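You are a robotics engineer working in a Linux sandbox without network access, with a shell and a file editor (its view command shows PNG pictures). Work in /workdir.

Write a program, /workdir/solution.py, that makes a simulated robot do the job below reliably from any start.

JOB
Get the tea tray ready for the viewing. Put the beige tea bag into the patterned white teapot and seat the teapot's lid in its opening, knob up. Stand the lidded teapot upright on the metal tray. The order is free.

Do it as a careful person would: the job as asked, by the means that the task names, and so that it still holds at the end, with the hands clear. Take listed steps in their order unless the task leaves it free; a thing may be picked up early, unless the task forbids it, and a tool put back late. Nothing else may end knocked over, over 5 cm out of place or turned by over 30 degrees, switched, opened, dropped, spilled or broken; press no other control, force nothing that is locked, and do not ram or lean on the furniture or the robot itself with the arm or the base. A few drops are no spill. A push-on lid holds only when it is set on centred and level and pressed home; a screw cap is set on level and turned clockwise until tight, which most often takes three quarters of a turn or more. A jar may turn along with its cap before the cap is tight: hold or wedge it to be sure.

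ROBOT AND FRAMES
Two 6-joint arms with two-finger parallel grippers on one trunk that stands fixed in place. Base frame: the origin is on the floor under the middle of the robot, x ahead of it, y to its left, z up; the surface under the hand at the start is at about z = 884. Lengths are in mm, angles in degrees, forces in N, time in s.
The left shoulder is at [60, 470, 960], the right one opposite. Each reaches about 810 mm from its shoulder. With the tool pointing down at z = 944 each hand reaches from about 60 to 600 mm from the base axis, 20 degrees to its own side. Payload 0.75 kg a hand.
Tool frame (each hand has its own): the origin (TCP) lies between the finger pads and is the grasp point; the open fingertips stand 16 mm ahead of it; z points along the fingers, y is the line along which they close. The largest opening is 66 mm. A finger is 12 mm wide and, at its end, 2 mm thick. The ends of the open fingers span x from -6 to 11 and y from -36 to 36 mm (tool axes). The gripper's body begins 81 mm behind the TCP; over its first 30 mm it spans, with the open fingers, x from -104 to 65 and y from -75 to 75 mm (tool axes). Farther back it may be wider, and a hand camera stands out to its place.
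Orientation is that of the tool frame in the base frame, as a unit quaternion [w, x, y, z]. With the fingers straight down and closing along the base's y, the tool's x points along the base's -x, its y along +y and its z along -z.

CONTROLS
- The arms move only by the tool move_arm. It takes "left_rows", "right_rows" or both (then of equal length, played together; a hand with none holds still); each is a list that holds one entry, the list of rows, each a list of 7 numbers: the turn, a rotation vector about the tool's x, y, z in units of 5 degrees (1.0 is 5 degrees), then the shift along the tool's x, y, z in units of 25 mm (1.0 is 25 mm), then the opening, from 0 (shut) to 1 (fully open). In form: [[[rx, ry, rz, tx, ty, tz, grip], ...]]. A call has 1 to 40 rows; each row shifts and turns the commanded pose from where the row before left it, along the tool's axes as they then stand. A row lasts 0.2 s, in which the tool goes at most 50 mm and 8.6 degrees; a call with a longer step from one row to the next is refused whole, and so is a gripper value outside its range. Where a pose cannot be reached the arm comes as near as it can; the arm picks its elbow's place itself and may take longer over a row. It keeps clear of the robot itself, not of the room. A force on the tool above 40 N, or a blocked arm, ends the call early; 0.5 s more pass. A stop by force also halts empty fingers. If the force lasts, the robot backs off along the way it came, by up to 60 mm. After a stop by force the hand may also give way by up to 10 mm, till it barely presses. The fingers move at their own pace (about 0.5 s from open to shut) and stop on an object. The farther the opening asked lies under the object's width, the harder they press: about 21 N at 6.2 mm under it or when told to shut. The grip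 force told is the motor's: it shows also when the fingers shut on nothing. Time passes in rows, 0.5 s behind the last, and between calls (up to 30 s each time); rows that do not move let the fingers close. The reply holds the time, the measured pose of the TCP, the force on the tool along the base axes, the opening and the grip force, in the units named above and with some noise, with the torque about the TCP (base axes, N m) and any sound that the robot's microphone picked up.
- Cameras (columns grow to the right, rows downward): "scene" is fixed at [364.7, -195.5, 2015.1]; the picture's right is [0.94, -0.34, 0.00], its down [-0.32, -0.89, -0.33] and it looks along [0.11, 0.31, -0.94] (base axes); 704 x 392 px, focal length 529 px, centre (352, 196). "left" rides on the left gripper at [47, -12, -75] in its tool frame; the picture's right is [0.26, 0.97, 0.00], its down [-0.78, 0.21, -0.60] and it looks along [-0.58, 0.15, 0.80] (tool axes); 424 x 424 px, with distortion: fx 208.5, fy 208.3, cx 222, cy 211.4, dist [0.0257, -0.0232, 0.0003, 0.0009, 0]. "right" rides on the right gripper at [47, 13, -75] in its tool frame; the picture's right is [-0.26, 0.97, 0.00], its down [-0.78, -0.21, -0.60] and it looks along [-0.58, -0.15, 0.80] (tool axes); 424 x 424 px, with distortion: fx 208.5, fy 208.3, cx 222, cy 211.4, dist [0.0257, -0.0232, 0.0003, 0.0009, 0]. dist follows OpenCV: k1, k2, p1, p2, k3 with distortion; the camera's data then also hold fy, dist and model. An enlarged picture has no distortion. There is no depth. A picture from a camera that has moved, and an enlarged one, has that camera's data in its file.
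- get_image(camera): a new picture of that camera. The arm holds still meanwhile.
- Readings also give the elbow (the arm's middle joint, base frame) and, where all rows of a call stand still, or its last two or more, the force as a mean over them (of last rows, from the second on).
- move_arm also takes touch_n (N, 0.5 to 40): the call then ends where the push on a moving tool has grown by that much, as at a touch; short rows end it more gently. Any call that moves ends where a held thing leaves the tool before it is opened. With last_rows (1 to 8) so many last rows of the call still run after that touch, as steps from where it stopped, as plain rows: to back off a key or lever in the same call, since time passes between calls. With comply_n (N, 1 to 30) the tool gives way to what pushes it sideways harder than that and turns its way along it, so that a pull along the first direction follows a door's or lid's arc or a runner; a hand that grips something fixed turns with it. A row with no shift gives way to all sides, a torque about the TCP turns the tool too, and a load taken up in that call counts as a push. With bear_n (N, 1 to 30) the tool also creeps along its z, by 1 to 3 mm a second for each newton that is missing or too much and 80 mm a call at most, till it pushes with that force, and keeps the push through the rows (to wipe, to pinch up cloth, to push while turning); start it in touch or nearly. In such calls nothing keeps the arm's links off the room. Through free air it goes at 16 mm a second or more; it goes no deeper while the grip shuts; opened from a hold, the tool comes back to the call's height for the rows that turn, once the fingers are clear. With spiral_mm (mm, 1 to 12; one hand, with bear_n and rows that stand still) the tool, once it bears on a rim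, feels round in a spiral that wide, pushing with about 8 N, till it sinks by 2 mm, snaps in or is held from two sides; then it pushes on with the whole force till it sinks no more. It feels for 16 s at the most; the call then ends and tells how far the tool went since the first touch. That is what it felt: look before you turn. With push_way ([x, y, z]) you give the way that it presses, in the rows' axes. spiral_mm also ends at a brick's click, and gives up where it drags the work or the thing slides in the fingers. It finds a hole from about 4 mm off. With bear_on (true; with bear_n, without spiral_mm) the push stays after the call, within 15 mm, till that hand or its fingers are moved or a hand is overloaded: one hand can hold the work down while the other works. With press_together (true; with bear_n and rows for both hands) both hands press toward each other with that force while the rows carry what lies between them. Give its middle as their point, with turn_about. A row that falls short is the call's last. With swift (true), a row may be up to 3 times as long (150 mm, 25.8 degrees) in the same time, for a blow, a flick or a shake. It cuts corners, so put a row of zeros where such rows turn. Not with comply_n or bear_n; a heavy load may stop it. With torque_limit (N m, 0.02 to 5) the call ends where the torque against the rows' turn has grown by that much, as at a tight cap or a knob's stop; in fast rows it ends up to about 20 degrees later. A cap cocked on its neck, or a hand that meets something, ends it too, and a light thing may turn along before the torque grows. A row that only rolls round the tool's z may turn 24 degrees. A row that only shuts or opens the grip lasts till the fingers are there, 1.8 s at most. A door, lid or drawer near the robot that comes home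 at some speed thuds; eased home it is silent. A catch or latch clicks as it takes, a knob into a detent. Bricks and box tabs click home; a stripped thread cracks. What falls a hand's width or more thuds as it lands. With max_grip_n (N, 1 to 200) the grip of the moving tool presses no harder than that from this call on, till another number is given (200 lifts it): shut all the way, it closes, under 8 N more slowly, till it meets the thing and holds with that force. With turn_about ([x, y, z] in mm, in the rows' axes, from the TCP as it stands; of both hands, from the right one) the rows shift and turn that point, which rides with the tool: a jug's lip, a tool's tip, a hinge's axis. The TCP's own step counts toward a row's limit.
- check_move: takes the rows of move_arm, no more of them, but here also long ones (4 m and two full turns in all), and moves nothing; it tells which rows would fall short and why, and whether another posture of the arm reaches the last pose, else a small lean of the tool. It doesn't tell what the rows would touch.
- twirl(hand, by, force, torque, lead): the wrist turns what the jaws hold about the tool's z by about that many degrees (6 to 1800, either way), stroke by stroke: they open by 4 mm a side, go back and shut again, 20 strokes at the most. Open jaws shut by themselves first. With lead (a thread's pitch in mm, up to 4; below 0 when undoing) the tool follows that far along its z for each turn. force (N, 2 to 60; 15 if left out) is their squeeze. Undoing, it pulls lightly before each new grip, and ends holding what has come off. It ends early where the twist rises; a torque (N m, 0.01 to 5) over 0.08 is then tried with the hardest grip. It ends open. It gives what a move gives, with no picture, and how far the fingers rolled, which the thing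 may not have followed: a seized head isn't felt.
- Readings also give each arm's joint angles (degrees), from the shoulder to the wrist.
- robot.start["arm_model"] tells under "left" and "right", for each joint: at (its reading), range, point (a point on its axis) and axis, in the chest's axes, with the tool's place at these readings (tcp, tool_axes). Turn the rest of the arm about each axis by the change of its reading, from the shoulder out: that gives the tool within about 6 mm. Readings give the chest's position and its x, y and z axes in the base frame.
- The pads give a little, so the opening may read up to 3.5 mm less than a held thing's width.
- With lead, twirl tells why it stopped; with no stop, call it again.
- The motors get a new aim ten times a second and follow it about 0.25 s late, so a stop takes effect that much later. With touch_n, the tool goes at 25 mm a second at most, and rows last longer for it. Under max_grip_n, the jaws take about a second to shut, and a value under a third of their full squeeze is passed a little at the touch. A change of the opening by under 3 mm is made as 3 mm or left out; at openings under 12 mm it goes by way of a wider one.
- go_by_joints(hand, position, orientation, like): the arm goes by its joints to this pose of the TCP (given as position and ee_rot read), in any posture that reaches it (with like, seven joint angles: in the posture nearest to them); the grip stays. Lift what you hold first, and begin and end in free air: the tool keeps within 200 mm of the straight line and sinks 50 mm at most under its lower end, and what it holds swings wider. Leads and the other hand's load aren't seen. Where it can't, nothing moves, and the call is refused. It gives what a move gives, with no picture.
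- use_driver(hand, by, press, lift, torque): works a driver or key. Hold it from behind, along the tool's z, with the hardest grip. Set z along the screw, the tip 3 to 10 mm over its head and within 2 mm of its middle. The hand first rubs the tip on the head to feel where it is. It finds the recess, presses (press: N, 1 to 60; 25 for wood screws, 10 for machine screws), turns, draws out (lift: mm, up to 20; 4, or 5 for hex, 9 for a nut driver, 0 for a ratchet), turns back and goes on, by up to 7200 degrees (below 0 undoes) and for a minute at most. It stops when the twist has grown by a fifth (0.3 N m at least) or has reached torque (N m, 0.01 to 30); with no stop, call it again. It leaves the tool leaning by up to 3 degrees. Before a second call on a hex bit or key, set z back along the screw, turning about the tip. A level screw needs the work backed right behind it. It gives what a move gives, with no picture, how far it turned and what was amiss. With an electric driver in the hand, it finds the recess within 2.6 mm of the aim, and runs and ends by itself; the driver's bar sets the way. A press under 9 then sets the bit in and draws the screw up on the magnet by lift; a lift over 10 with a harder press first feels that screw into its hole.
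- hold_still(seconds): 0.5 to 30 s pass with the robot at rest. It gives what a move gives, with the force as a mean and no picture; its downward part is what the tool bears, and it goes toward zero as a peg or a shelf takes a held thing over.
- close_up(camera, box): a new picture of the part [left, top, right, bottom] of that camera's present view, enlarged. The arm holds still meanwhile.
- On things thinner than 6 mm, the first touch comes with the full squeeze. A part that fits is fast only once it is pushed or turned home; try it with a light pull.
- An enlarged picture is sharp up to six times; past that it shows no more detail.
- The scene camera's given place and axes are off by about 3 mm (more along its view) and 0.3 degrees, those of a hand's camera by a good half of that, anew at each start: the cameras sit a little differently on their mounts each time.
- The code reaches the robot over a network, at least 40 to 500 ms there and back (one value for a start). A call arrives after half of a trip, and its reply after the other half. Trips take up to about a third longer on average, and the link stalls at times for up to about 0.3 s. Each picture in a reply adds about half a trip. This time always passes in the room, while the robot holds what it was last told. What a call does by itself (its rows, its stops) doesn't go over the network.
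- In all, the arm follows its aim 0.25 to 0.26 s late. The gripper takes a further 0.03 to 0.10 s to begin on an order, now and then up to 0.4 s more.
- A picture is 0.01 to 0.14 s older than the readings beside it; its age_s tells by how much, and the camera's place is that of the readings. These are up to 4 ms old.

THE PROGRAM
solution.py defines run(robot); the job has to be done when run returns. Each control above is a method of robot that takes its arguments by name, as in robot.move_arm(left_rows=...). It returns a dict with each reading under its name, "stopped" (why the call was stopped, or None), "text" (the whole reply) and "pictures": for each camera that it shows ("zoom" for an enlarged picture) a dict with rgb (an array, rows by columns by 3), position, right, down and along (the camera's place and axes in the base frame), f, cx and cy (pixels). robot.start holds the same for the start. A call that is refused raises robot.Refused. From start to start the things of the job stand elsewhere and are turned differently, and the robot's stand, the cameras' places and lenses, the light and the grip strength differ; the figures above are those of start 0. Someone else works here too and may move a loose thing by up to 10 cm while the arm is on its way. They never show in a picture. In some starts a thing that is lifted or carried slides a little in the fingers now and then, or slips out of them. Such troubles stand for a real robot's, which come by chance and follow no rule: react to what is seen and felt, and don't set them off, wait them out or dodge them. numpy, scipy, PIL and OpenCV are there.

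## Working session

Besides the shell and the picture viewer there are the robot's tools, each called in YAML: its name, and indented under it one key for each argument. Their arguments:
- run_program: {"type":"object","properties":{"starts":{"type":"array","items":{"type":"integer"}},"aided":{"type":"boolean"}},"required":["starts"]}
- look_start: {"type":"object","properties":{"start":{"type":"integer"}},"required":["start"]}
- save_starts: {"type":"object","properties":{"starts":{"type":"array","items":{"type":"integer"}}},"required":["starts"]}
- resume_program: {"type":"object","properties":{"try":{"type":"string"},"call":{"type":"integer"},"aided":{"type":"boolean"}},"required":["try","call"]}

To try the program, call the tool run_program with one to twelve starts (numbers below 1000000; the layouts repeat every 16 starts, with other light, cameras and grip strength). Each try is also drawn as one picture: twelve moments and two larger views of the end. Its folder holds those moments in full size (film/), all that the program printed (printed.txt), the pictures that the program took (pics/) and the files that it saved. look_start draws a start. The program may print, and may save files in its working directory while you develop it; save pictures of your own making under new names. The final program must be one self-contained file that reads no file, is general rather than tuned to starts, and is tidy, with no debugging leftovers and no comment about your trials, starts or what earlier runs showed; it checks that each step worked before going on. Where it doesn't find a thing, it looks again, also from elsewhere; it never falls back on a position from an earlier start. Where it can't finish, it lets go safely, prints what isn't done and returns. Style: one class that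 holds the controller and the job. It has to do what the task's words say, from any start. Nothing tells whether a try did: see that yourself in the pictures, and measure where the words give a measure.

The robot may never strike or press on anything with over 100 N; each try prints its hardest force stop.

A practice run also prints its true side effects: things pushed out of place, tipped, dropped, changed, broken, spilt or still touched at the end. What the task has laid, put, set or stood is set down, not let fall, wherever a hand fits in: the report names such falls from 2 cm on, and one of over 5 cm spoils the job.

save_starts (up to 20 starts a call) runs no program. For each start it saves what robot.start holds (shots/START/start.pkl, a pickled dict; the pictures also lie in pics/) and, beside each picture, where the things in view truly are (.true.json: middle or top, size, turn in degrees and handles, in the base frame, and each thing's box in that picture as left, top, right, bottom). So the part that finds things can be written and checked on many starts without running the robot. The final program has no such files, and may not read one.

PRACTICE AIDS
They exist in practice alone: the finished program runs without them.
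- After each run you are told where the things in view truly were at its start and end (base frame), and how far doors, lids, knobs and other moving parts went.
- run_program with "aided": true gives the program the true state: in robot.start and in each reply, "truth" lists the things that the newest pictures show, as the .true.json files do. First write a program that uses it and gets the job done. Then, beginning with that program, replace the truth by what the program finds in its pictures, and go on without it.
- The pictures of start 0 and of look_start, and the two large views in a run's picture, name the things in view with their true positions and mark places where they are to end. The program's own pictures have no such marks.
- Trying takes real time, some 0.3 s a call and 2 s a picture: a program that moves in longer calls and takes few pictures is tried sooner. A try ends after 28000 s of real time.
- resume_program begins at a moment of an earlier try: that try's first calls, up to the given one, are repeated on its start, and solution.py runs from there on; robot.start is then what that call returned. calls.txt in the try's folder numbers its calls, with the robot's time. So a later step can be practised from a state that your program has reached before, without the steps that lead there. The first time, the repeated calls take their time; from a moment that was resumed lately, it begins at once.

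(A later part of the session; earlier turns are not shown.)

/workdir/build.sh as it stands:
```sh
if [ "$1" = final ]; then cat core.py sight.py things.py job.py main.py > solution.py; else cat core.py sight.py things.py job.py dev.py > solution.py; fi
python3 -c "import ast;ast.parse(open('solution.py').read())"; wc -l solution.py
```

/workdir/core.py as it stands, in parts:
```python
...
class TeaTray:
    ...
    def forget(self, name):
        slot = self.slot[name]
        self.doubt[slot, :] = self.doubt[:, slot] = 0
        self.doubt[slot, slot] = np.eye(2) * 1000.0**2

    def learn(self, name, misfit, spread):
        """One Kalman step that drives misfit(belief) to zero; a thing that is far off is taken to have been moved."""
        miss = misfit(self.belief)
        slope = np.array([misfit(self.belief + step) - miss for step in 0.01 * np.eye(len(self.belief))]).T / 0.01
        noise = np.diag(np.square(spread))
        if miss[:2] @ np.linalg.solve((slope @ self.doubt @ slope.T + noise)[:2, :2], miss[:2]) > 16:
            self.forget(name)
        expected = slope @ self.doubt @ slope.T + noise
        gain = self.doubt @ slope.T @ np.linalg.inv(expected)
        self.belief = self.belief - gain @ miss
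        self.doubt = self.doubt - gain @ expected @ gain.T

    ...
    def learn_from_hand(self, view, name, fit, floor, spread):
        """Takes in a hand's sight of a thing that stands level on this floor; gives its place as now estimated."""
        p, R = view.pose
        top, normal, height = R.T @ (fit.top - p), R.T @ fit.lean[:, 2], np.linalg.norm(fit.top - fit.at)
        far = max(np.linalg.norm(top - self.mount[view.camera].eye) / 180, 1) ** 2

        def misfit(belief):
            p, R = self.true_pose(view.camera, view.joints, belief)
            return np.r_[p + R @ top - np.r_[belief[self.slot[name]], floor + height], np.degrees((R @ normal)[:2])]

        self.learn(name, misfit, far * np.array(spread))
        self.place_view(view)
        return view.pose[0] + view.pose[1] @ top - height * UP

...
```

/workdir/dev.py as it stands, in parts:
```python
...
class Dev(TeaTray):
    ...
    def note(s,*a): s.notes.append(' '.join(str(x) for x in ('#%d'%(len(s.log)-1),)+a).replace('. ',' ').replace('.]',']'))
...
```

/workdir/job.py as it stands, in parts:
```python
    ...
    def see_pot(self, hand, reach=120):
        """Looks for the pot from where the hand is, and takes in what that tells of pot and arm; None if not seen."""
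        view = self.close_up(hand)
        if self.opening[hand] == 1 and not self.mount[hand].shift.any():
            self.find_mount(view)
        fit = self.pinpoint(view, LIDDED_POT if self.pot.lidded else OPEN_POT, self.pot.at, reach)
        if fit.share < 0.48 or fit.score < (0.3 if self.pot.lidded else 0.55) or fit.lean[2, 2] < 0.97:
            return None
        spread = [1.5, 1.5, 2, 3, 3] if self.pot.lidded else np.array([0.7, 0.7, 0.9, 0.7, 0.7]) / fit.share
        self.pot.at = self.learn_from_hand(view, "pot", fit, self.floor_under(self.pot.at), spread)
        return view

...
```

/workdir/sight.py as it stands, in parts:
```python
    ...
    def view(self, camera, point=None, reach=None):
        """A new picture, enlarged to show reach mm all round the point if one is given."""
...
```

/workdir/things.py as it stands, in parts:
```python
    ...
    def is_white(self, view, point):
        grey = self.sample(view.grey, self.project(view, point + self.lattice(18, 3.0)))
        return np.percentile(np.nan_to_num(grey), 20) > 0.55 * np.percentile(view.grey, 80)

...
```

```bash
cd /workdir && cat dev.py main.py; cat tmp/off.py; cat tmp/ld.py
```

```text
import pickle,traceback,time
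np.set_printoptions(precision=1,suppress=True,linewidth=200)
class Dev(TeaTray):
    def __init__(s,robot):
        s.log=[('start',robot.start)]; s.T={}; s.stack=[]; s.notes=[]; s.fits=[]
        s.eat(robot.start)
        super().__init__(robot)
    def eat(s,o):
        for t in o.get('truth',[]) or []:
            if t['name']!='teacup': s.T.setdefault(t['name'],{}).update(t)
    def call(s,control,**a):
        o=super().call(control,**a); s.eat(o)
        s.log.append(('pic' if o.get('pictures') else 'move',dict(o,tag='/'.join(s.stack[-2:]),cam=a.get('camera'),args=a,belief=s.belief.copy(),shift={h:m.shift for h,m in s.mount.items()},T=pickle.loads(pickle.dumps(s.T)))))
        if o.get('stopped'): s.note('   STOP',o['stopped'],'q2',[round(s.joints(h)[2]) for h in SIDES])
        return o
    def note(s,*a): s.notes.append(' '.join(str(x) for x in ('#%d'%(len(s.log)-1),)+a).replace('. ',' ').replace('.]',']'))
    def save(s):
        pickle.dump(s.log,open('log.pkl','wb')); open('notes.txt','w').write('\n'.join(s.notes)+'\n')
    def require(s,c,t):
        if not c: s.note('!!',t)
        TeaTray.require(c,t)
    def tr(s):
        if 'teapot' not in s.T: return ''
        b,p,l=s.T.get('tea bag',{}),s.T['teapot'],s.T.get('teapot lid',{})
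        return 'T bag %s pot %s %s t%s lid %s t%s'%tuple(np.array(x) for x in(b.get('centre'),p['centre'],p['yaw'],p['tilt'],l.get('centre'),l.get('tilt')))
    def pinpoint(s,*a):
        f=super().pinpoint(*a); s.fits.append(f); return f
    def fs(s): f=s.fits[-1]; return '%.2f/%.2f t%.0f'%(f.score,f.share,np.degrees(np.arccos(min(f.lean[2,2],1))))
    def touch_down(s,h,d):
        z=s.true_pose(h)[0][2]; n=len(s.log); r=super().touch_down(h,d)
        s.note('touch',r,'sunk %.1f steps %d'%(z-s.true_pose(h)[0][2],len(s.log)-n),'tipz %.1f'%((s.true_pose(h)[0]+s.true_pose(h)[1]@FINGERTIP)[2]-885),np.array(s.reading[h+'_force']),'q2 %.0f'%s.joints(h)[2]); return r
def wrap(name,show):
    base=getattr(Dev,name)
    def f(s,*a,**k):
        s.stack.append(name); at=s.pot.at.copy() if s.pot else None
        try: r=base(s,*a,**k)
        finally: s.stack.pop()
        t=show(s,a,r,at)
        if t is not None: s.note(name,t)
        return r
    setattr(Dev,name,f)
W=lambda s,h:'w%.1f f%.0f q2 %.0f lean %.0f'%(s.reading[h+'_grip_width'],s.reading[h+'_grip_force'],s.joints(h)[2],np.degrees(np.arccos(-s.true_pose(h)[1][2,2])))
def carried(s,a,r,at):
    s.close_up(s.load.hand,[0,0,424,424]); return W(s,s.load.hand)+' '+s.tr()
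for n,sh in dict(
  survey=lambda s,a,r,at:'pot %s %.0f lidded %d (%s) tray %s %.0f cols %d inset %.0f %s'%(s.pot.at,s.pot.yaw,s.pot.lidded,s.fs(),s.tray.at[:2],s.tray.yaw,len(s.tray.columns),s.inset(s.pot.at),s.tr()),
  find=lambda s,a,r,at:None if a[1].__name__ in('seek_tray','seek_pot') and r and not getattr(r,'by_hand',0) else '%s %s %s'%(a[1].__name__,r and r.at,getattr(r,'by_hand','')),
  measure_lid=lambda s,a,r,at:s.fs(),
  measure_pot=lambda s,a,r,at:None if r else 'NONE '+(s.fs() if s.fits else ''),
  see_pot=lambda s,a,r,at:'%s %s %s d%s'%(a[0][0],bool(r),s.fs(),s.pot.at-at),
  calibrate=lambda s,a,r,at:'%s %s'%(a[0],s.mount[a[0]].shift),
  pick_up_bag=lambda s,a,r,at:a[0]+' '+W(s,a[0]),
  holds_bag=lambda s,a,r,at:None if r else 'False',
  bag_shows_inside=lambda s,a,r,at:'%s %s'%(r,s.tr()),
  pick_up_lid=lambda s,a,r,at:a[0]+' '+W(s,a[0])+' '+s.fs()+' %s'%s.lid.at,
  see_held_lid=lambda s,a,r,at:'%s'%(s.load.level@(s.load.base-PAD)+28*UP),
  pot_shows_under_lid=lambda s,a,r,at:'%s %s'%(r,W(s,a[0])),
  lid_sits_level=lambda s,a,r,at:'%s %s off %s'%(r,s.fs(),s.fits[-1].top-s.pot.at-96.1*UP),
  plan_pot=lambda s,a,r,at:'%s side %d lean %d cost %d %s -> %s n%d maxlift %.0f'%(r.hand,r.hold.side,r.hold.lean,r.cost,r.way[0].round(),r.way[-1].round(),len(r.way),r.way[:,2].max()-885),
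  take_hold_of_pot=lambda s,a,r,at:W(s,a[0]),
  carry_pot=carried,
  set_pot_down=lambda s,a,r,at:None, lay_down_load=lambda s,a,r,at:'done', spout_is_gone=lambda s,a,r,at:r or None, tray_has_moved=lambda s,a,r,at:r or None,
  ).items(): wrap(n,sh)
def run(robot):
    s=Dev(robot)
    try: s.work()
    except Exception: s.note(traceback.format_exc()); raise
    finally: s.save()


def run(robot):
    TeaTray(robot).work()
import sys; sys.path.insert(0,'/workdir')
from ld import *
import os,json,time,types
from types import SimpleNamespace as NS
core=types.ModuleType('core'); sys.modules['core']=core
exec(''.join(open('/workdir/'+f).read() for f in os.environ.get('PARTS','core.py sight.py things.py job.py').split() if os.path.exists('/workdir/'+f)),core.__dict__)
from core import *
def ctrl(L): return core.TeaTray(NS(start=L[0][1]))
def hview(s,p):
    o=p['o']; h=p['cam']; s.belief=o['belief'].copy(); s.reading.update(o)
    for k in o['shift']: s.mount[k].shift=o['shift'][k]
    v=s.as_view(p,h)
    if h!='scene':
        R=v.axes@s.mount[h].axes.T; v.joints=s.inverse(h,v.eye-R@s.mount[h].eye,R); s.place_view(v)
    return v
def plane(s,v,c,u,w,r0,r1,z0,z1,res=.2,gam=1):
    a,b=np.meshgrid(np.arange(r0,r1,res),np.arange(z1,z0,-res))
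    uv=s.project(v,c+a[...,None]*u+b[...,None]*w).astype(np.float32); im=cv2.remap(v.rgb,uv[...,0],uv[...,1],cv2.INTER_CUBIC).clip(0,255)
    return (255*(im/255.)**gam).astype(np.uint8)
def show(v,g=2): return (255*(v.rgb/255.)**g).astype(np.uint8).copy()
def dots(s,v,im,P,col=(255,0,0),r=0):
    for u in s.project(v,np.reshape(P,(-1,3))): cv2.circle(im,tuple(int(round(k)) for k in u.clip(-99,9999)),r,col,-1 if r<2 else 1)
def way(a): return np.array([np.cos(np.radians(a)),np.sin(np.radians(a)),0])
def truth(T):
    yaw=T['teapot']['yaw']; o=NS(pot=np.r_[T['teapot']['centre'][:2],T['teapot']['centre'][2]-47]+2.8*way(yaw),yaw=yaw)
    if 'tea tray' in T:
        o.tray_yaw=ty=T['tea tray']['yaw']; o.tray=np.array(T['tea tray']['top']); o.cups=[o.tray+x*way(ty)+y*way(ty+90) for x,y in((-145,-80),(30,-85))]
    if 'teapot lid' in T: o.lid=np.array(T['teapot lid']['centre'])-[0,0,16]
    if 'tea bag' in T: o.bag=np.r_[T['tea bag']['centre'][:2],885]
    return o
def layout(i):
    T={}
    for k in (i,i%16,i%16+16):
      for f in glob.glob(f'/workdir/shots/{k}/pics/*.true.json'):
        for t in json.load(open(f))['things']: T.setdefault(t['name'],t)
    return truth(T)
def fresh(i=0): return core.TeaTray(NS(start=pickle.load(open(f'/workdir/shots/{i}/start.pkl','rb'))))
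def runs(*pre): return [r for r in sorted(os.listdir('/workdir/runs')) if r.startswith(pre) and os.path.exists(f'/workdir/runs/{r}/log.pkl')]
import pickle,cv2,numpy as np,glob
np.set_printoptions(precision=2,suppress=True,linewidth=160)
def pics(run):
    L=pickle.load(open(f'/workdir/runs/{run}/log.pkl','rb'))
    out=[]
    for k,o in L:
        if k!='pic': last=o
        if k=='pic':
            o={**last,**o}
            p=dict(list(o['pictures'].values())[0]); p.update(tag=o['tag'],cam=o['cam'],o=o); out.append(p)
    return L,out
def grid(ims,n,path,size=None):
    if size: ims=[cv2.resize(i,size,interpolation=cv2.INTER_AREA) for i in ims]
    while len(ims)%n: ims=ims+[ims[0]*0]
    cv2.imwrite(path,np.vstack([np.hstack(ims[i:i+n]) for i in range(0,len(ims),n)])[...,::-1])
```

```bash
cd /workdir && sed -n 290,310p job.py; sh build.sh
```

```text
        p, R = view.pose
        lean = R @ self.load.level.T
        knob = p + R @ self.load.base + KNOB_HEIGHT * lean[:, 2]
        leans = [self.turn(swung * R[:, 1]) @ lean for swung in (0, -8, 8, -16, 16)]
        fit = max((self.fit(view, LID, knob - KNOB_HEIGHT * lean[:, 2], lean, 0.2, 0.1, (10, 5, 2, 2)) for lean in leans),
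                  key=lambda fit: fit.share)
        if fit.share > 0.33:
            self.load.base = R.T @ (fit.at - p)
            if fit.lean[:, 2] @ lean[:, 2] < math.cos(math.radians(3)):
                self.load.level = fit.lean.T @ R

    def level_at(self, hand, places):
        """The attitudes, facing away from the shoulder, in which the load is level at these places."""
        facing = self.heading(self.load.level[:, 1]) - 90
        return self.about_z(self.heading(places - self.shoulder(hand)) - facing) @ self.load.level

    def pot_shows_under_lid(self, hand):
        view = self.close_up(hand)
        points, outward = self.outline(view, POT_BODY, self.pot.at)
        shifts = self.lattice(4, 1.0).reshape(-1, 3)
        return self.agreement(view, self.grain(view, 1.0), self.pot.at + points, outward, shifts).max() > 0.17
1296 solution.py
```

run_program:
  starts: [1,3,4]
  aided: true

```text
start 1: the program crashed; ended at 10 s after 5 calls; force stops 0; side effects: none; picture: runs/013_start1/film.png
truly, at the start (base frame, mm): tea bag middle [400.0, -220.0, 890.0]; teapot middle [381.0, 41.0, 932.0], turned -79.0 degrees; teapot lid middle [439.0, 389.0, 901.0], turned 100.0 degrees; tea tray top [652.0, 83.0, 889.0], turned 79.0 degrees
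truly, at the end (base frame, mm): tea bag middle [400.0, -220.0, 890.0]; teapot middle [381.0, 41.0, 932.0], turned -79.0 degrees; teapot lid middle [439.0, 389.0, 901.0], turned 100.0 degrees; tea tray top [652.0, 83.0, 889.0], turned 79.0 degrees
Traceback (most recent call last):
  File "solution.py", line 1294, in run
    try: s.work()
         ~~~~~~^^
  File "solution.py", line 1217, in work
    self.calibrate(hand)
    ~~~~~~~~~~~~~~^^^^^^
  File "solution.py", line 1264, in f
    try: r=base(s,*a,**k)
           ~~~~^^^^^^^^^^
  File "solution.py", line 805, in calibrate
    self.look_at(hand, self.pot.at + POT_HEIGHT * UP, back, roll)
    ~~~~~~~~~~~~^^^^^^^^^^^^^^^^^^^^^^^^^^^^^^^^^^^^^^^^^^^^^^^^^
  File "solution.py", line 739, in look_at
    cost, R = self.stances(hand, [point], [back], self.obstacles("pot", "lid"), 66, 57, roll)
                                                  ~~~~~~~~~~~~~~^^^^^^^^^^^^^^
  File "solution.py", line 658, in obstacles
    for along, radius, top in POT_COLUMNS + ((0, 25, 121),) * self.pot.lidded]
                                            ~~~~~~~~~~~~~~~~^~~~~~~~~~~~~~~~~
TypeError: can't multiply sequence by non-int of type 'numpy.bool'

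start 3: the program crashed; ended at 13 s after 6 calls; force stops 0; side effects: none; picture: runs/013_start3/film.png
truly, at the start (base frame, mm): tea bag middle [400.0, -120.0, 890.0]; teapot middle [397.0, 12.0, 932.0], turned -175.0 degrees; teapot lid middle [311.0, 235.0, 901.0], turned 136.0 degrees; tea tray top [666.0, 75.0, 889.0], turned -94.0 degrees; teacup middle [596.0, 213.0, 920.0], turned -94.0 degrees; teacup middle [578.0, 40.0, 920.0], turned -95.0 degrees
truly, at the end (base frame, mm): tea bag middle [400.0, -120.0, 890.0]; teapot middle [397.0, 12.0, 932.0], turned -175.0 degrees; teapot lid middle [311.0, 235.0, 901.0], turned 136.0 degrees; tea tray top [666.0, 75.0, 889.0], turned -94.0 degrees
Traceback (most recent call last):
  File "solution.py", line 1294, in run
    try: s.work()
         ~~~~~~^^
  File "solution.py", line 1217, in work
    self.calibrate(hand)
    ~~~~~~~~~~~~~~^^^^^^
  File "solution.py", line 1264, in f
    try: r=base(s,*a,**k)
           ~~~~^^^^^^^^^^
  File "solution.py", line 805, in calibrate
    self.look_at(hand, self.pot.at + POT_HEIGHT * UP, back, roll)
    ~~~~~~~~~~~~^^^^^^^^^^^^^^^^^^^^^^^^^^^^^^^^^^^^^^^^^^^^^^^^^
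  File "solution.py", line 739, in look_at
    cost, R = self.stances(hand, [point], [back], self.obstacles("pot", "lid"), 66, 57, roll)
                                                  ~~~~~~~~~~~~~~^^^^^^^^^^^^^^
  File "solution.py", line 658, in obstacles
    for along, radius, top in POT_COLUMNS + ((0, 25, 121),) * self.pot.lidded]
                                            ~~~~~~~~~~~~~~~~^~~~~~~~~~~~~~~~~
TypeError: can't multiply sequence by non-int of type 'numpy.bool'

start 4: the program crashed; ended at 8 s after 5 calls; force stops 0; side effects: none; picture: runs/013_start4/film.png
truly, at the start (base frame, mm): tea bag middle [400.0, 30.0, 890.0]; teapot middle [385.0, 194.0, 932.0], turned -169.0 degrees; teapot lid middle [364.0, 352.0, 901.0], turned 140.0 degrees; tea tray top [652.0, 216.0, 889.0], turned -90.0 degrees; teacup middle [572.0, 349.0, 920.0], turned -90.0 degrees; teacup middle [567.0, 174.0, 920.0], turned -90.0 degrees
truly, at the end (base frame, mm): tea bag middle [400.0, 30.0, 890.0]; teapot middle [385.0, 194.0, 932.0], turned -169.0 degrees; teapot lid middle [364.0, 352.0, 901.0], turned 140.0 degrees; tea tray top [652.0, 216.0, 889.0], turned -90.0 degrees
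Traceback (most recent call last):
  File "solution.py", line 1294, in run
    try: s.work()
         ~~~~~~^^
  File "solution.py", line 1217, in work
    self.calibrate(hand)
    ~~~~~~~~~~~~~~^^^^^^
  File "solution.py", line 1264, in f
    try: r=base(s,*a,**k)
           ~~~~^^^^^^^^^^
  File "solution.py", line 805, in calibrate
    self.look_at(hand, self.pot.at + POT_HEIGHT * UP, back, roll)
    ~~~~~~~~~~~~^^^^^^^^^^^^^^^^^^^^^^^^^^^^^^^^^^^^^^^^^^^^^^^^^
  File "solution.py", line 739, in look_at
    cost, R = self.stances(hand, [point], [back], self.obstacles("pot", "lid"), 66, 57, roll)
                                                  ~~~~~~~~~~~~~~^^^^^^^^^^^^^^
  File "solution.py", line 658, in obstacles
    for along, radius, top in POT_COLUMNS + ((0, 25, 121),) * self.pot.lidded]
                                            ~~~~~~~~~~~~~~~~^~~~~~~~~~~~~~~~~
TypeError: can't multiply sequence by non-int of type 'numpy.bool'
```

```bash
cd /workdir && python3 - <<'E'
s=open('things.py').read()
s=s.replace("        return np.percentile(np.nan_to_num(grey), 20) > 0.55 * np.percentile(view.grey, 80)","        return bool(np.percentile(np.nan_to_num(grey), 20) > 0.55 * np.percentile(view.grey, 80))")
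open('things.py','w').write(s)
s=open('dev.py').read()
s=s.replace("except Exception: s.note(traceback.format_exc()); raise","except Exception: s.note(traceback.format_exc()); print('CRASH',traceback.format_exc()[-250:])")
open('dev.py','w').write(s)
E
sh build.sh
```

```text
1296 solution.py
```

run_program:
  starts: [1,4]
  aided: true

```text
start 1: the program ran to its end; ended at 260 s after 180 calls; force stops 0; side effects: none; picture: runs/014_start1/film.png
truly, at the start (base frame, mm): tea bag middle [400.0, -220.0, 890.0]; teapot middle [381.0, 41.0, 932.0], turned -79.0 degrees; teapot lid middle [439.0, 389.0, 901.0], turned 100.0 degrees; tea tray top [652.0, 83.0, 889.0], turned 79.0 degrees
truly, at the end (base frame, mm): teapot middle [594.0, -1.0, 936.0], turned -120.0 degrees; teapot lid middle [594.0, -3.0, 992.0], turned 15.0 degrees; tea tray top [652.0, 83.0, 889.0], turned 79.0 degrees
truly, parts that move: top island drawer slides from 0 (shut) to 424 (open) mm: 0 at the start, 0 to 0 on the way, 0 at the end; dishwasher door turns from 0 (shut) to 88 (open) degrees: -0 at the start, -0 to -0 on the way, -0 at the end
Next: put the tea bag into the teapot
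Next: seat the lid on the teapot
Next: stand the teapot on the tray
Done: the lidded teapot stands on the tray with the tea bag in it.

start 4: the program ran to its end; ended at 318 s after 231 calls; force stops 0; side effects: none; picture: runs/014_start4/film.png
truly, at the start (base frame, mm): tea bag middle [400.0, 30.0, 890.0]; teapot middle [385.0, 194.0, 932.0], turned -169.0 degrees; teapot lid middle [364.0, 352.0, 901.0], turned 140.0 degrees; tea tray top [652.0, 216.0, 889.0], turned -90.0 degrees; teacup middle [572.0, 349.0, 920.0], turned -90.0 degrees; teacup middle [567.0, 174.0, 920.0], turned -90.0 degrees
truly, at the end (base frame, mm): tea bag middle [694.0, 329.0, 903.0]; teapot middle [702.0, 321.0, 936.0], turned 119.0 degrees; teapot lid middle [701.0, 322.0, 992.0], turned 55.0 degrees; tea tray top [652.0, 216.0, 889.0], turned -90.0 degrees
truly, parts that move: top island drawer slides from 0 (shut) to 424 (open) mm: 0 at the start, 0 to 0 on the way, 0 at the end; dishwasher door turns from 0 (shut) to 88 (open) degrees: -0 at the start, -0 to -0 on the way, -0 at the end
Next: put the tea bag into the teapot
Next: seat the lid on the teapot
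Trouble: the teapot is not where it was seen
Next: seat the lid on the teapot
Trouble: the lid is not where it was seen
Next: seat the lid on the teapot
Next: stand the teapot on the tray
Done: the lidded teapot stands on the tray with the tea bag in it.
```

```bash
cd /workdir && cat runs/014_start1/notes.txt; echo; cat runs/014_start4/notes.txt
```

```text
#5 survey pot [379.3  36  885 ] -78 lidded 0 (0.96/1.00 t0) tray [650  79] 78 cols 4 inset -187 T bag [ 400 -220  890] pot [381  41 932] -79.0 t0 lid [439 389 901] t0
#8 see_pot l True 0.99/0.96 t4 d[ 0  -0.2  0.4]
#11 see_pot l True 0.99/0.94 t1 d[-0.1  0.4 -0.8]
#15 see_pot l True 0.99/0.98 t1 d[ 0.1 -0.4  0.4]
#19 survey pot [379.2  36  885 ] -79 lidded 0 (0.97/1.00 t0) tray [650  79] 78 cols 4 inset -187 T bag [ 400 -220  890] pot [381  41 932] -79.0 t0 lid [439 389 901] t0
#19 calibrate left [-0.2  0.5  1.9]
#22 see_pot r True 0.98/0.91 t1 d[0.1 0.2 0.1]
#25 see_pot r True 0.99/0.87 t1 d[-0.2 -0.3  0 ]
#29 see_pot r True 0.98/0.99 t1 d[-0   0.7 -0.3]
#33 survey pot [379.3  36  885 ] -79 lidded 0 (0.97/1.00 t0) tray [650  79] 78 cols 4 inset -187 T bag [ 400 -220  890] pot [381  41 932] -79.0 t0 lid [439 389 901] t0
#33 calibrate right [ 1.1  2.1 -2.7]
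#35 find seek_bag [ 397  -220.5  885 ] False
#56 touch True sunk 14.7 steps 13 tipz -0.2 [-7.6 -4.4 15.6] q2 96
#59 pick_up_bag right w1.0 f23 q2 91 lean 1
#63 see_pot r True 0.78/0.75 t3 d[0.5 0.5 0.3]
#65 see_pot r True 0.78/0.80 t1 d[-0.7 -0.5 -0.4]
#77 see_pot r True 0.98/0.97 t1 d[-3.3 -4.8  0.1]
#77 bag_shows_inside True T bag [389  44 899] pot [378  36 932] -79.0 t0 lid [439 389 901] t0
#81 survey pot [375.8  31.5 885 ] -79 lidded 0 (0.97/1.00 t0) tray [650  79] 78 cols 4 inset -189 T bag [389  44 899] pot [378  36 932] -79.0 t0 lid [439 389 901] t0
#83 measure_lid 0.79/0.79 t0
#83 find seek_lid [436  384.8 885 ] False
#96 pick_up_lid left w14.5 f23 q2 118 lean 21 0.72/0.82 t3 [437.5 388.2 884.5]
#99 see_pot l True 0.71/0.72 t0 d[ 0.1 -0.3 -1.3]
#99 see_held_lid [ 0  -0.3 -1.8]
#101 see_pot l True 0.65/0.73 t1 d[-0   0.4  0.6]
#101 see_held_lid [-0.1 -0.3 -1.7]
#112 pot_shows_under_lid True w14.5 f23 q2 70 lean 21
#119 lid_sits_level True 0.51/0.65 t2 off [-0  -1.9 -0 ]
#125 survey pot [375.4  31.6 885 ] -80 lidded 1 (0.72/0.80 t0) tray [650  79] 78 cols 4 inset -190 T bag [389  44 899] pot [378  36 932] -79.0 t0 lid [379  32 988] t0
#125 plan_pot right side 0 lean 40 cost 278 [375  32 931 -80] -> [ 585  -13  931 -120] n15 maxlift 46
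#128 see_pot r True 0.46/0.55 t2 d[-0.5  1.2 -0.5]
#136 take_hold_of_pot w6.5 f23 q2 82 lean 40
#145 carry_pot w6.5 f23 q2 59 lean 40 T bag [602  -7 942] pot [590  -5 976] -120.0 t1 lid [ 588   -9 1032] t1
#170 touch True sunk 30.7 steps 23 tipz 42.2 [3.7 2.6 3.7] q2 67
#180 survey pot [588.7  -5.3 889 ] -120 lidded 1 (0.73/0.75 t0) tray [649  79] 78 cols 7 inset 28 T bag [608  -2 903] pot [594  -1 936] -120.0 t0 lid [594  -3 992] t0

#5 survey pot [382.7 196.3 885 ] -170 lidded 0 (0.95/1.00 t0) tray [652 219] 90 cols 4 inset -199 T bag [400  30 890] pot [385 194 932] -169.0 t0 lid [364 352 901] t0
#7 see_pot l True 0.99/1.00 t2 d[-0.2  0   0 ]
#10 see_pot l True 0.99/1.00 t1 d[-0.3 -0.3  0 ]
#14 see_pot l True 0.99/1.00 t3 d[1  0.4 0.3]
#18 survey pot [382.8 196.4 885 ] -170 lidded 0 (0.95/1.00 t0) tray [652 219] 90 cols 4 inset -199 T bag [400  30 890] pot [385 194 932] -169.0 t0 lid [364 352 901] t0
#18 calibrate left [-1   2.1 -1.3]
#21 see_pot r True 0.83/0.79 t3 d[-0.4 -0.9 -0.1]
#25 see_pot r True 0.96/0.86 t1 d[ 9.2 15.6 -2.7]
#29 see_pot r True 0.95/0.90 t1 d[-1  -1.1  1.1]
#33 survey pot [382.7 196.4 885 ] -170 lidded 0 (0.95/1.00 t0) tray [652 219] 90 cols 4 inset -199 T bag [400  30 890] pot [385 194 932] -169.0 t0 lid [364 352 901] t0
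#33 calibrate right [-3.2  0.3  2.7]
#37 find seek_bag [399.5  33.5 885 ] False
#57 touch True sunk 13.0 steps 12 tipz -0.3 [ 0.1  2.1 15.1] q2 64
#60 pick_up_bag left w0.6 f28 q2 62 lean 8
#64 see_pot l True 0.89/0.92 t1 d[-0.1  0.2 -0.3]
#66 see_pot l True 0.69/0.73 t0 d[ 0.2 -0.8  0.1]
#79 see_pot l True 0.99/1.00 t1 d[-0.3  0.4  0.4]
#79 bag_shows_inside True T bag [375 190 900] pot [385 194 932] -169.0 t0 lid [364 352 901] t0
#83 survey pot [382.8 196.3 885 ] -170 lidded 0 (0.96/1.00 t0) tray [652 219] 90 cols 4 inset -199 T bag [375 190 900] pot [385 194 932] -169.0 t0 lid [364 352 901] t0
#85 measure_lid 0.73/0.80 t0
#85 find seek_lid [366  355.6 885 ] False
#97 pick_up_lid left w14.5 f28 q2 116 lean 1 0.74/0.83 t2 [364.3 355.1 885.1]
#100 see_pot l True 0.72/0.71 t2 d[ 0.2 -0.5 -0.4]
#100 see_held_lid [0.2 0.2 1.8]
#102 see_pot l False 0.50/0.67 t2 d[0 0 0]
#102 !! the teapot is not where it was seen
#121 touch True sunk 17.2 steps 16 tipz 18.6 [ 8.1 -9.7 13.6] q2 57
#121 lay_down_load done
#128 survey pot [382.8 196.4 885 ] -170 lidded 0 (0.96/1.00 t0) tray [652 219] 90 cols 4 inset -199 T bag [375 190 900] pot [385 194 932] -169.0 t0 lid [368  26 901] t0
#129 measure_lid 0.01/0.11 t0
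#131 measure_lid 0.85/0.85 t0
#131 find seek_lid [368   30.4 885 ] False
#136 !! the lid is not where it was seen
#143 survey pot [382.8 196.3 885 ] -170 lidded 0 (0.96/1.00 t0) tray [652 219] 90 cols 4 inset -199 T bag [375 190 900] pot [385 194 932] -169.0 t0 lid [336 -63 901] t0
#144 measure_lid 0.05/0.15 t0
#146 measure_lid 0.87/0.79 t0
#146 find seek_lid [336  -58.6 885 ] False
#160 pick_up_lid left w14.5 f28 q2 55 lean 17 0.71/0.73 t0 [336.4 -60.2 884.9]
#163 see_pot l True 0.74/0.79 t2 d[-0.1 -0.9 -0.6]
#163 see_held_lid [ 0.5 -1   1.1]
#165 see_pot l True 0.59/0.69 t2 d[-0.1  0.4  0.5]
#165 see_held_lid [ 0.3 -0.8  1 ]
#176 pot_shows_under_lid True w14.5 f28 q2 100 lean 18
#183 lid_sits_level True 0.43/0.57 t3 off [-0.9 -0.9 -2.9]
#187 survey pot [383.2 197.2 885 ] -170 lidded 1 (0.59/0.72 t1) tray [652 219] 90 cols 4 inset -199 T bag [375 190 900] pot [385 194 932] -169.0 t0 lid [381 192 988] t0
#187 plan_pot left side 0 lean 40 cost 1165 [ 383  197  931 -170] -> [ 698  332  931 -240] n39 maxlift 46
#190 see_pot l True 0.56/0.61 t3 d[0.9 0.4 1.1]
#198 take_hold_of_pot w6.7 f28 q2 118 lean 40
#206 carry_pot w6.7 f28 q2 52 lean 40 T bag [694 332 946] pot [701 324 979] 119.0 t1 lid [ 699  328 1035] t1
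#221 touch True sunk 15.3 steps 13 tipz 43.2 [7.7 2.1 6.7] q2 59
#231 survey pot [702.8 326.6 889 ] 107 lidded 1 (0.51/0.48 t1) tray [651 219] 90 cols 5 inset 17 T bag [694 329 903] pot [702 321 936] 119.0 t0 lid [701 322 992] t0
```

View /workdir/runs/014_start1/film.png

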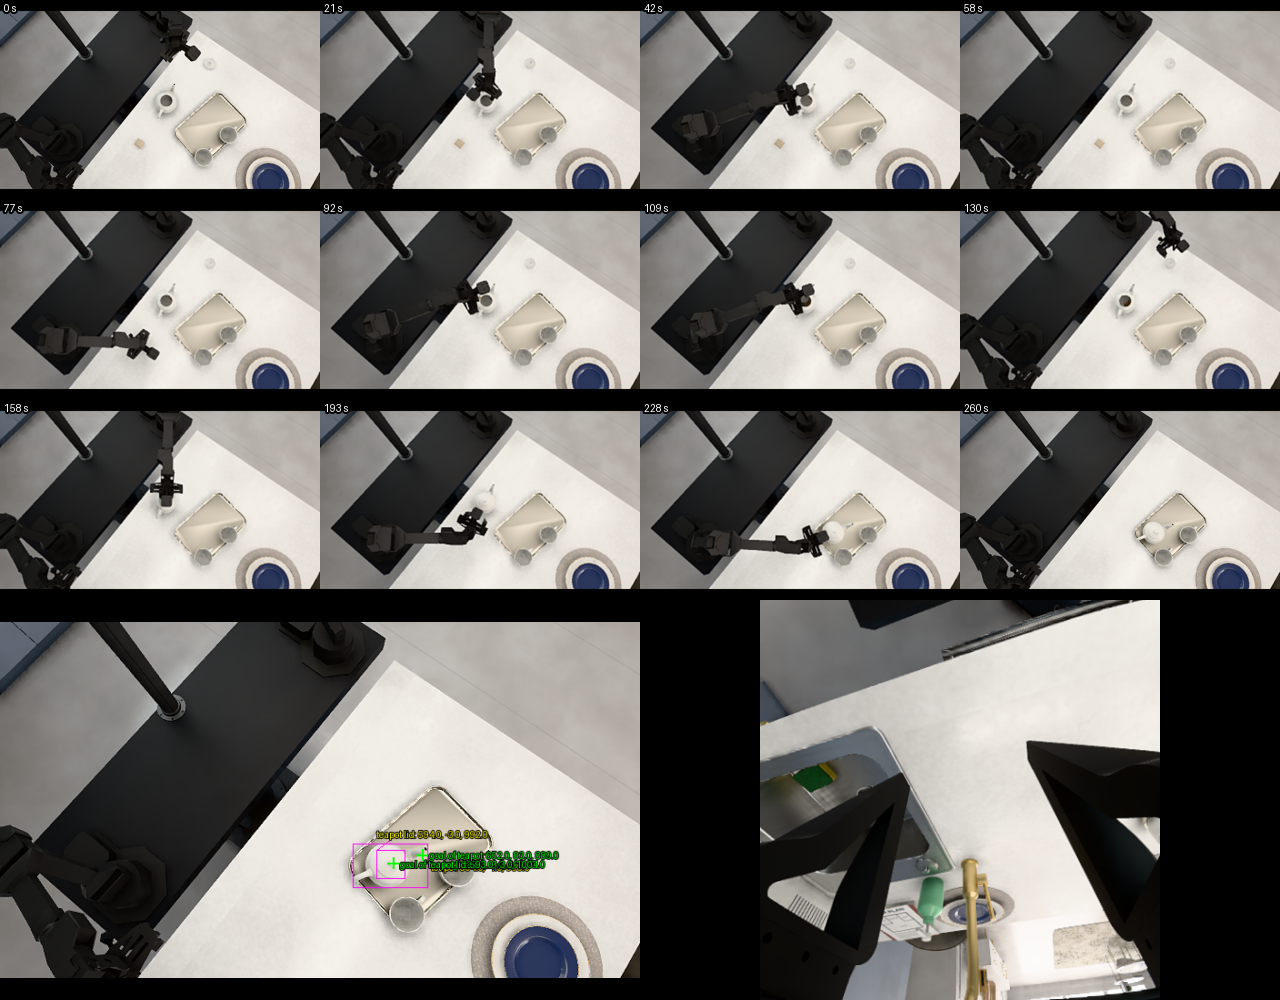

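```bash
cd /workdir && python3 - <<'E'
s=open('core.py').read()
s=s.replace('''        if miss[:2] @ np.linalg.solve((slope @ self.doubt @ slope.T + noise)[:2, :2], miss[:2]) > 16:
            self.forget(name)
''','''        surprise = miss[:2] @ np.linalg.solve((slope @ self.doubt @ slope.T + noise)[:2, :2], miss[:2])
        if may_move and surprise > 16:
            self.forget(name)
''')
s=s.replace("def learn(self, name, misfit, spread):","def learn(self, name, misfit, spread, may_move=False):")
s=s.replace("self.learn(name, misfit, far * np.array(spread))","self.learn(name, misfit, far * np.array(spread), view.camera in self.calibrated)")
open('core.py','w').write(s)
s=open('job.py').read()
s=s.replace("fit.score < (0.3 if self.pot.lidded else 0.55)","fit.score < (0.3 if self.pot.lidded else 0.42)")
open('job.py','w').write(s)
E
cat > tmp/sm.py <<'E'
import sys,re,os,glob
pre=sys.argv[1]
for r in sorted(glob.glob(f'/workdir/runs/{pre}_*'),key=lambda r:int(r.split('start')[-1])):
    if not os.path.exists(r+'/notes.txt'): continue
    print('==',os.path.basename(r))
    last=''
    for l in open(r+'/notes.txt').read().split('\n'):
        w=l.split()
        if len(w)<2: continue
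        k=w[1]
        if k=='survey': last=l; continue
        if k=='see_pot':
            d=[float(x) for x in re.search(r'd\[(.*)\]',l).group(1).split()]
            sc,sh=[float(x) for x in w[4].split('/')]
            if w[3]=='True' and max(map(abs,d))<2.5 and sh>0.55: continue
        if k in('calibrate',): continue
        if k=='find' and 'None' not in l and 'True' not in l: continue
        if k=='measure_lid' and float(w[2].split('/')[0])>0.5: continue
        if k=='see_held_lid':
            d=[float(x) for x in re.search(r'\[(.*)\]',l).group(1).split()]
            if max(map(abs,d))<2.5: continue
        if k=='bag_shows_inside' and w[2]=='True': continue
        if k=='pot_shows_under_lid' and w[2]=='True': continue
        if k=='carry_pot': l=re.sub(r'T bag \[.*?\]','',l)
        print(re.sub(r' +',' ',l)[:170])
    print(re.sub(r' +',' ',last)[:200])
E
sh build.sh
```

```text
1297 solution.py
```

run_program:
  starts: [0,2,3,5,6,7]
  aided: true

```text
start 0: the program ran to its end; ended at 864 s after 624 calls; force stops 6, the hardest at 40 N; side effects: none; picture: runs/015_start0/film.png
truly, at the start (base frame, mm): tea bag middle [450.0, -20.0, 890.0]; teapot middle [440.0, 143.0, 932.0], turned 51.0 degrees; teapot lid middle [464.0, 381.0, 901.0], turned -86.0 degrees; tea tray top [707.0, 120.0, 889.0], turned 90.0 degrees
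truly, at the end (base frame, mm): tea bag middle [417.0, 4.0, 890.0]; teapot middle [442.0, 139.0, 932.0], turned 44.0 degrees; teapot lid middle [464.0, 381.0, 901.0], turned -86.0 degrees; tea tray top [707.0, 120.0, 889.0], turned 90.0 degrees
truly, parts that move: top island drawer slides from 0 (shut) to 424 (open) mm: 0 at the start, 0 to 0 on the way, 0 at the end; dishwasher door turns from 0 (shut) to 88 (open) degrees: -0 at the start, -0 to -0 on the way, -0 at the end; tap lever turns from 0 (shut) to 50 (open) degrees: 0 at the start, 0 to 0 on the way, 0 at the end; dishwasher program dial turns from 0 (shut) to 240 (open) degrees: 0 at the start, 0 to 0 on the way, 0 at the end
Next: put the tea bag into the teapot
Trouble: the tea bag is not in the fingers
Next: put the tea bag into the teapot
Trouble: the tea bag is not in the fingers
Next: put the tea bag into the teapot
Trouble: the tea bag has slipped out
Next: put the tea bag into the teapot
Trouble: the tea bag has slipped out
Next: put the tea bag into the teapot
Trouble: the tea bag is not in the fingers
Next: put the tea bag into the teapot
Trouble: the tea bag is not in the fingers
Next: put the tea bag into the teapot
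Trouble: the tea bag is not where it was seen
Next: put the tea bag into the teapot
Trouble: the tea bag is not where it was seen
Next: put the tea bag into the teapot
Trouble: the tea bag is not where it was seen
Next: put the tea bag into the teapot
Trouble: the tea bag is not in the fingers
Next: put the tea bag into the teapot
Trouble: the tea bag is not to be seen
Next: put the tea bag into the teapot
Trouble: the tea bag is not where it was seen
Next: put the tea bag into the teapot
Trouble: the tea bag has slipped out
Next: put the tea bag into the teapot
Trouble: the tea bag is not to be seen
Next: put the tea bag into the teapot
Trouble: the tea bag is not in the fingers
Next: put the tea bag into the teapot
Trouble: the tea bag has slipped out
Not done: put the tea bag into the teapot; seat the lid on the teapot; stand the teapot on the tray

start 2: the program ran to its end; ended at 381 s after 262 calls; force stops 0; side effects: none; picture: runs/015_start2/film.png
truly, at the start (base frame, mm): tea bag middle [450.0, -170.0, 890.0]; teapot middle [434.0, 64.0, 932.0], turned 72.0 degrees; teapot lid middle [419.0, 431.0, 901.0], turned -39.0 degrees; tea tray top [689.0, 216.0, 889.0], turned -92.0 degrees; teacup middle [603.0, 177.0, 920.0], turned -92.0 degrees; teacup middle [613.0, 352.0, 920.0], turned -92.0 degrees
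truly, at the end (base frame, mm): tea bag middle [505.0, -168.0, 893.0]; teapot middle [440.0, 147.0, 932.0], turned 71.0 degrees; teapot lid middle [419.0, 431.0, 901.0], turned -39.0 degrees; tea tray top [689.0, 216.0, 889.0], turned -92.0 degrees
truly, parts that move: top island drawer slides from 0 (shut) to 424 (open) mm: 0 at the start, 0 to 0 on the way, 0 at the end; tap lever turns from 0 (shut) to 50 (open) degrees: 0 at the start, 0 to 0 on the way, 0 at the end
Trouble: the teapot was moved
Next: put the tea bag into the teapot
Trouble: the tea bag is not where it was seen
Next: put the tea bag into the teapot
Trouble: the tea bag is not where it was seen
Next: put the tea bag into the teapot
Trouble: the tea bag is not where it was seen
Next: put the tea bag into the teapot
Trouble: the tea bag is not where it was seen
Next: put the tea bag into the teapot
Trouble: the tea bag is not where it was seen
Next: put the tea bag into the teapot
Trouble: the tea bag is not where it was seen
Next: put the tea bag into the teapot
Trouble: the tea bag is not where it was seen
Next: put the tea bag into the teapot
Trouble: the tea bag is not where it was seen
Next: put the tea bag into the teapot
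Trouble: the tea bag is not where it was seen
Next: put the tea bag into the teapot
Trouble: the tea bag is not where it was seen
Next: put the tea bag into the teapot
Trouble: the teapot is out of reach
Next: put the tea bag into the teapot
Trouble: the tea bag is not where it was seen
Next: put the tea bag into the teapot
Trouble: the tea bag is not where it was seen
Next: put the tea bag into the teapot
Trouble: the tea bag is not where it was seen
Next: put the tea bag into the teapot
Trouble: the tea bag is not where it was seen
Not done: put the tea bag into the teapot; seat the lid on the teapot; stand the teapot on the tray

start 3: the program ran to its end; ended at 296 s after 223 calls; force stops 0; side effects: none; picture: runs/015_start3/film.png
truly, at the start (base frame, mm): tea bag middle [400.0, -120.0, 890.0]; teapot middle [397.0, 12.0, 932.0], turned -175.0 degrees; teapot lid middle [311.0, 235.0, 901.0], turned 136.0 degrees; tea tray top [666.0, 75.0, 889.0], turned -94.0 degrees; teacup middle [596.0, 213.0, 920.0], turned -94.0 degrees; teacup middle [578.0, 40.0, 920.0], turned -95.0 degrees
truly, at the end (base frame, mm): tea bag middle [668.0, -15.0, 903.0]; teapot middle [674.0, -30.0, 936.0], turned -145.0 degrees; teapot lid middle [670.0, -31.0, 992.0], turned 144.0 degrees; tea tray top [666.0, 75.0, 889.0], turned -94.0 degrees
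truly, parts that move: top island drawer slides from 0 (shut) to 424 (open) mm: 0 at the start, 0 to 0 on the way, 0 at the end; dishwasher door turns from 0 (shut) to 88 (open) degrees: -0 at the start, -0 to -0 on the way, -0 at the end; tap lever turns from 0 (shut) to 50 (open) degrees: 0 at the start, 0 to 0 on the way, 0 at the end
Next: put the tea bag into the teapot
Next: seat the lid on the teapot
Trouble: the teapot is out of reach
Next: seat the lid on the teapot
Next: stand the teapot on the tray
Done: the lidded teapot stands on the tray with the tea bag in it.

start 5: the program ran to its end; ended at 259 s after 175 calls; force stops 0; side effects: none; picture: runs/015_start5/film.png
truly, at the start (base frame, mm): tea bag middle [400.0, -120.0, 890.0]; teapot middle [368.0, 64.0, 932.0], turned 50.0 degrees; teapot lid middle [453.0, 276.0, 901.0], turned 111.0 degrees; tea tray top [659.0, 178.0, 889.0], turned 98.0 degrees
truly, at the end (base frame, mm): tea bag middle [619.0, 115.0, 903.0]; teapot middle [626.0, 97.0, 936.0], turned 109.0 degrees; teapot lid middle [625.0, 100.0, 992.0], turned -139.0 degrees; tea tray top [659.0, 178.0, 889.0], turned 98.0 degrees
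truly, parts that move: top island drawer slides from 0 (shut) to 424 (open) mm: 0 at the start, 0 to 0 on the way, 0 at the end; dishwasher door turns from 0 (shut) to 88 (open) degrees: -0 at the start, -0 to -0 on the way, -0 at the end; middle island drawer slides from 0 (shut) to 424 (open) mm: 0 at the start, 0 to 0 on the way, 0 at the end
Next: put the tea bag into the teapot
Next: seat the lid on the teapot
Next: stand the teapot on the tray
Done: the lidded teapot stands on the tray with the tea bag in it.

start 6: the program ran to its end; ended at 237 s after 172 calls; force stops 2, the hardest at 40 N; side effects: none; picture: runs/015_start6/film.png
truly, at the start (base frame, mm): tea bag middle [400.0, -120.0, 890.0]; teapot middle [334.0, 170.0, 932.0], turned -106.0 degrees; teapot lid middle [383.0, 465.0, 901.0], turned 120.0 degrees; tea tray top [673.0, 122.0, 889.0], turned 98.0 degrees
truly, at the end (base frame, mm): teapot middle [639.0, 11.0, 936.0], turned -136.0 degrees; teapot lid middle [639.0, 9.0, 992.0], turned 44.0 degrees; tea tray top [673.0, 122.0, 889.0], turned 98.0 degrees
truly, parts that move: top island drawer slides from 0 (shut) to 424 (open) mm: 0 at the start, 0 to 0 on the way, 0 at the end; dishwasher door turns from 0 (shut) to 88 (open) degrees: -0 at the start, -0 to -0 on the way, -0 at the end; tap lever turns from 0 (shut) to 50 (open) degrees: 0 at the start, 0 to 0 on the way, 0 at the end
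Next: put the tea bag into the teapot
Next: seat the lid on the teapot
Next: stand the teapot on the tray
Done: the lidded teapot stands on the tray with the tea bag in it.

start 7: the program ran to its end; ended at 266 s after 174 calls; force stops 1, the hardest at 40 N; side effects: none; picture: runs/015_start7/film.png
truly, at the start (base frame, mm): tea bag middle [400.0, -220.0, 890.0]; teapot middle [318.0, -43.0, 932.0], turned 77.0 degrees; teapot lid middle [356.0, 352.0, 901.0], turned -24.0 degrees; tea tray top [664.0, -76.0, 889.0], turned -71.0 degrees; teacup middle [544.0, 23.0, 920.0], turned -71.0 degrees; teacup middle [598.0, -144.0, 920.0], turned -72.0 degrees
truly, at the end (base frame, mm): tea bag middle [657.0, 62.0, 903.0]; teapot middle [665.0, 49.0, 936.0], turned 137.0 degrees; teapot lid middle [663.0, 51.0, 992.0], turned -9.0 degrees; tea tray top [664.0, -76.0, 889.0], turned -71.0 degrees
truly, parts that move: top island drawer slides from 0 (shut) to 424 (open) mm: 0 at the start, 0 to 0 on the way, 0 at the end; dishwasher door turns from 0 (shut) to 88 (open) degrees: -0 at the start, -0 to -0 on the way, -0 at the end
Next: put the tea bag into the teapot
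Next: seat the lid on the teapot
Next: stand the teapot on the tray
Done: the lidded teapot stands on the tray with the tea bag in it.
```

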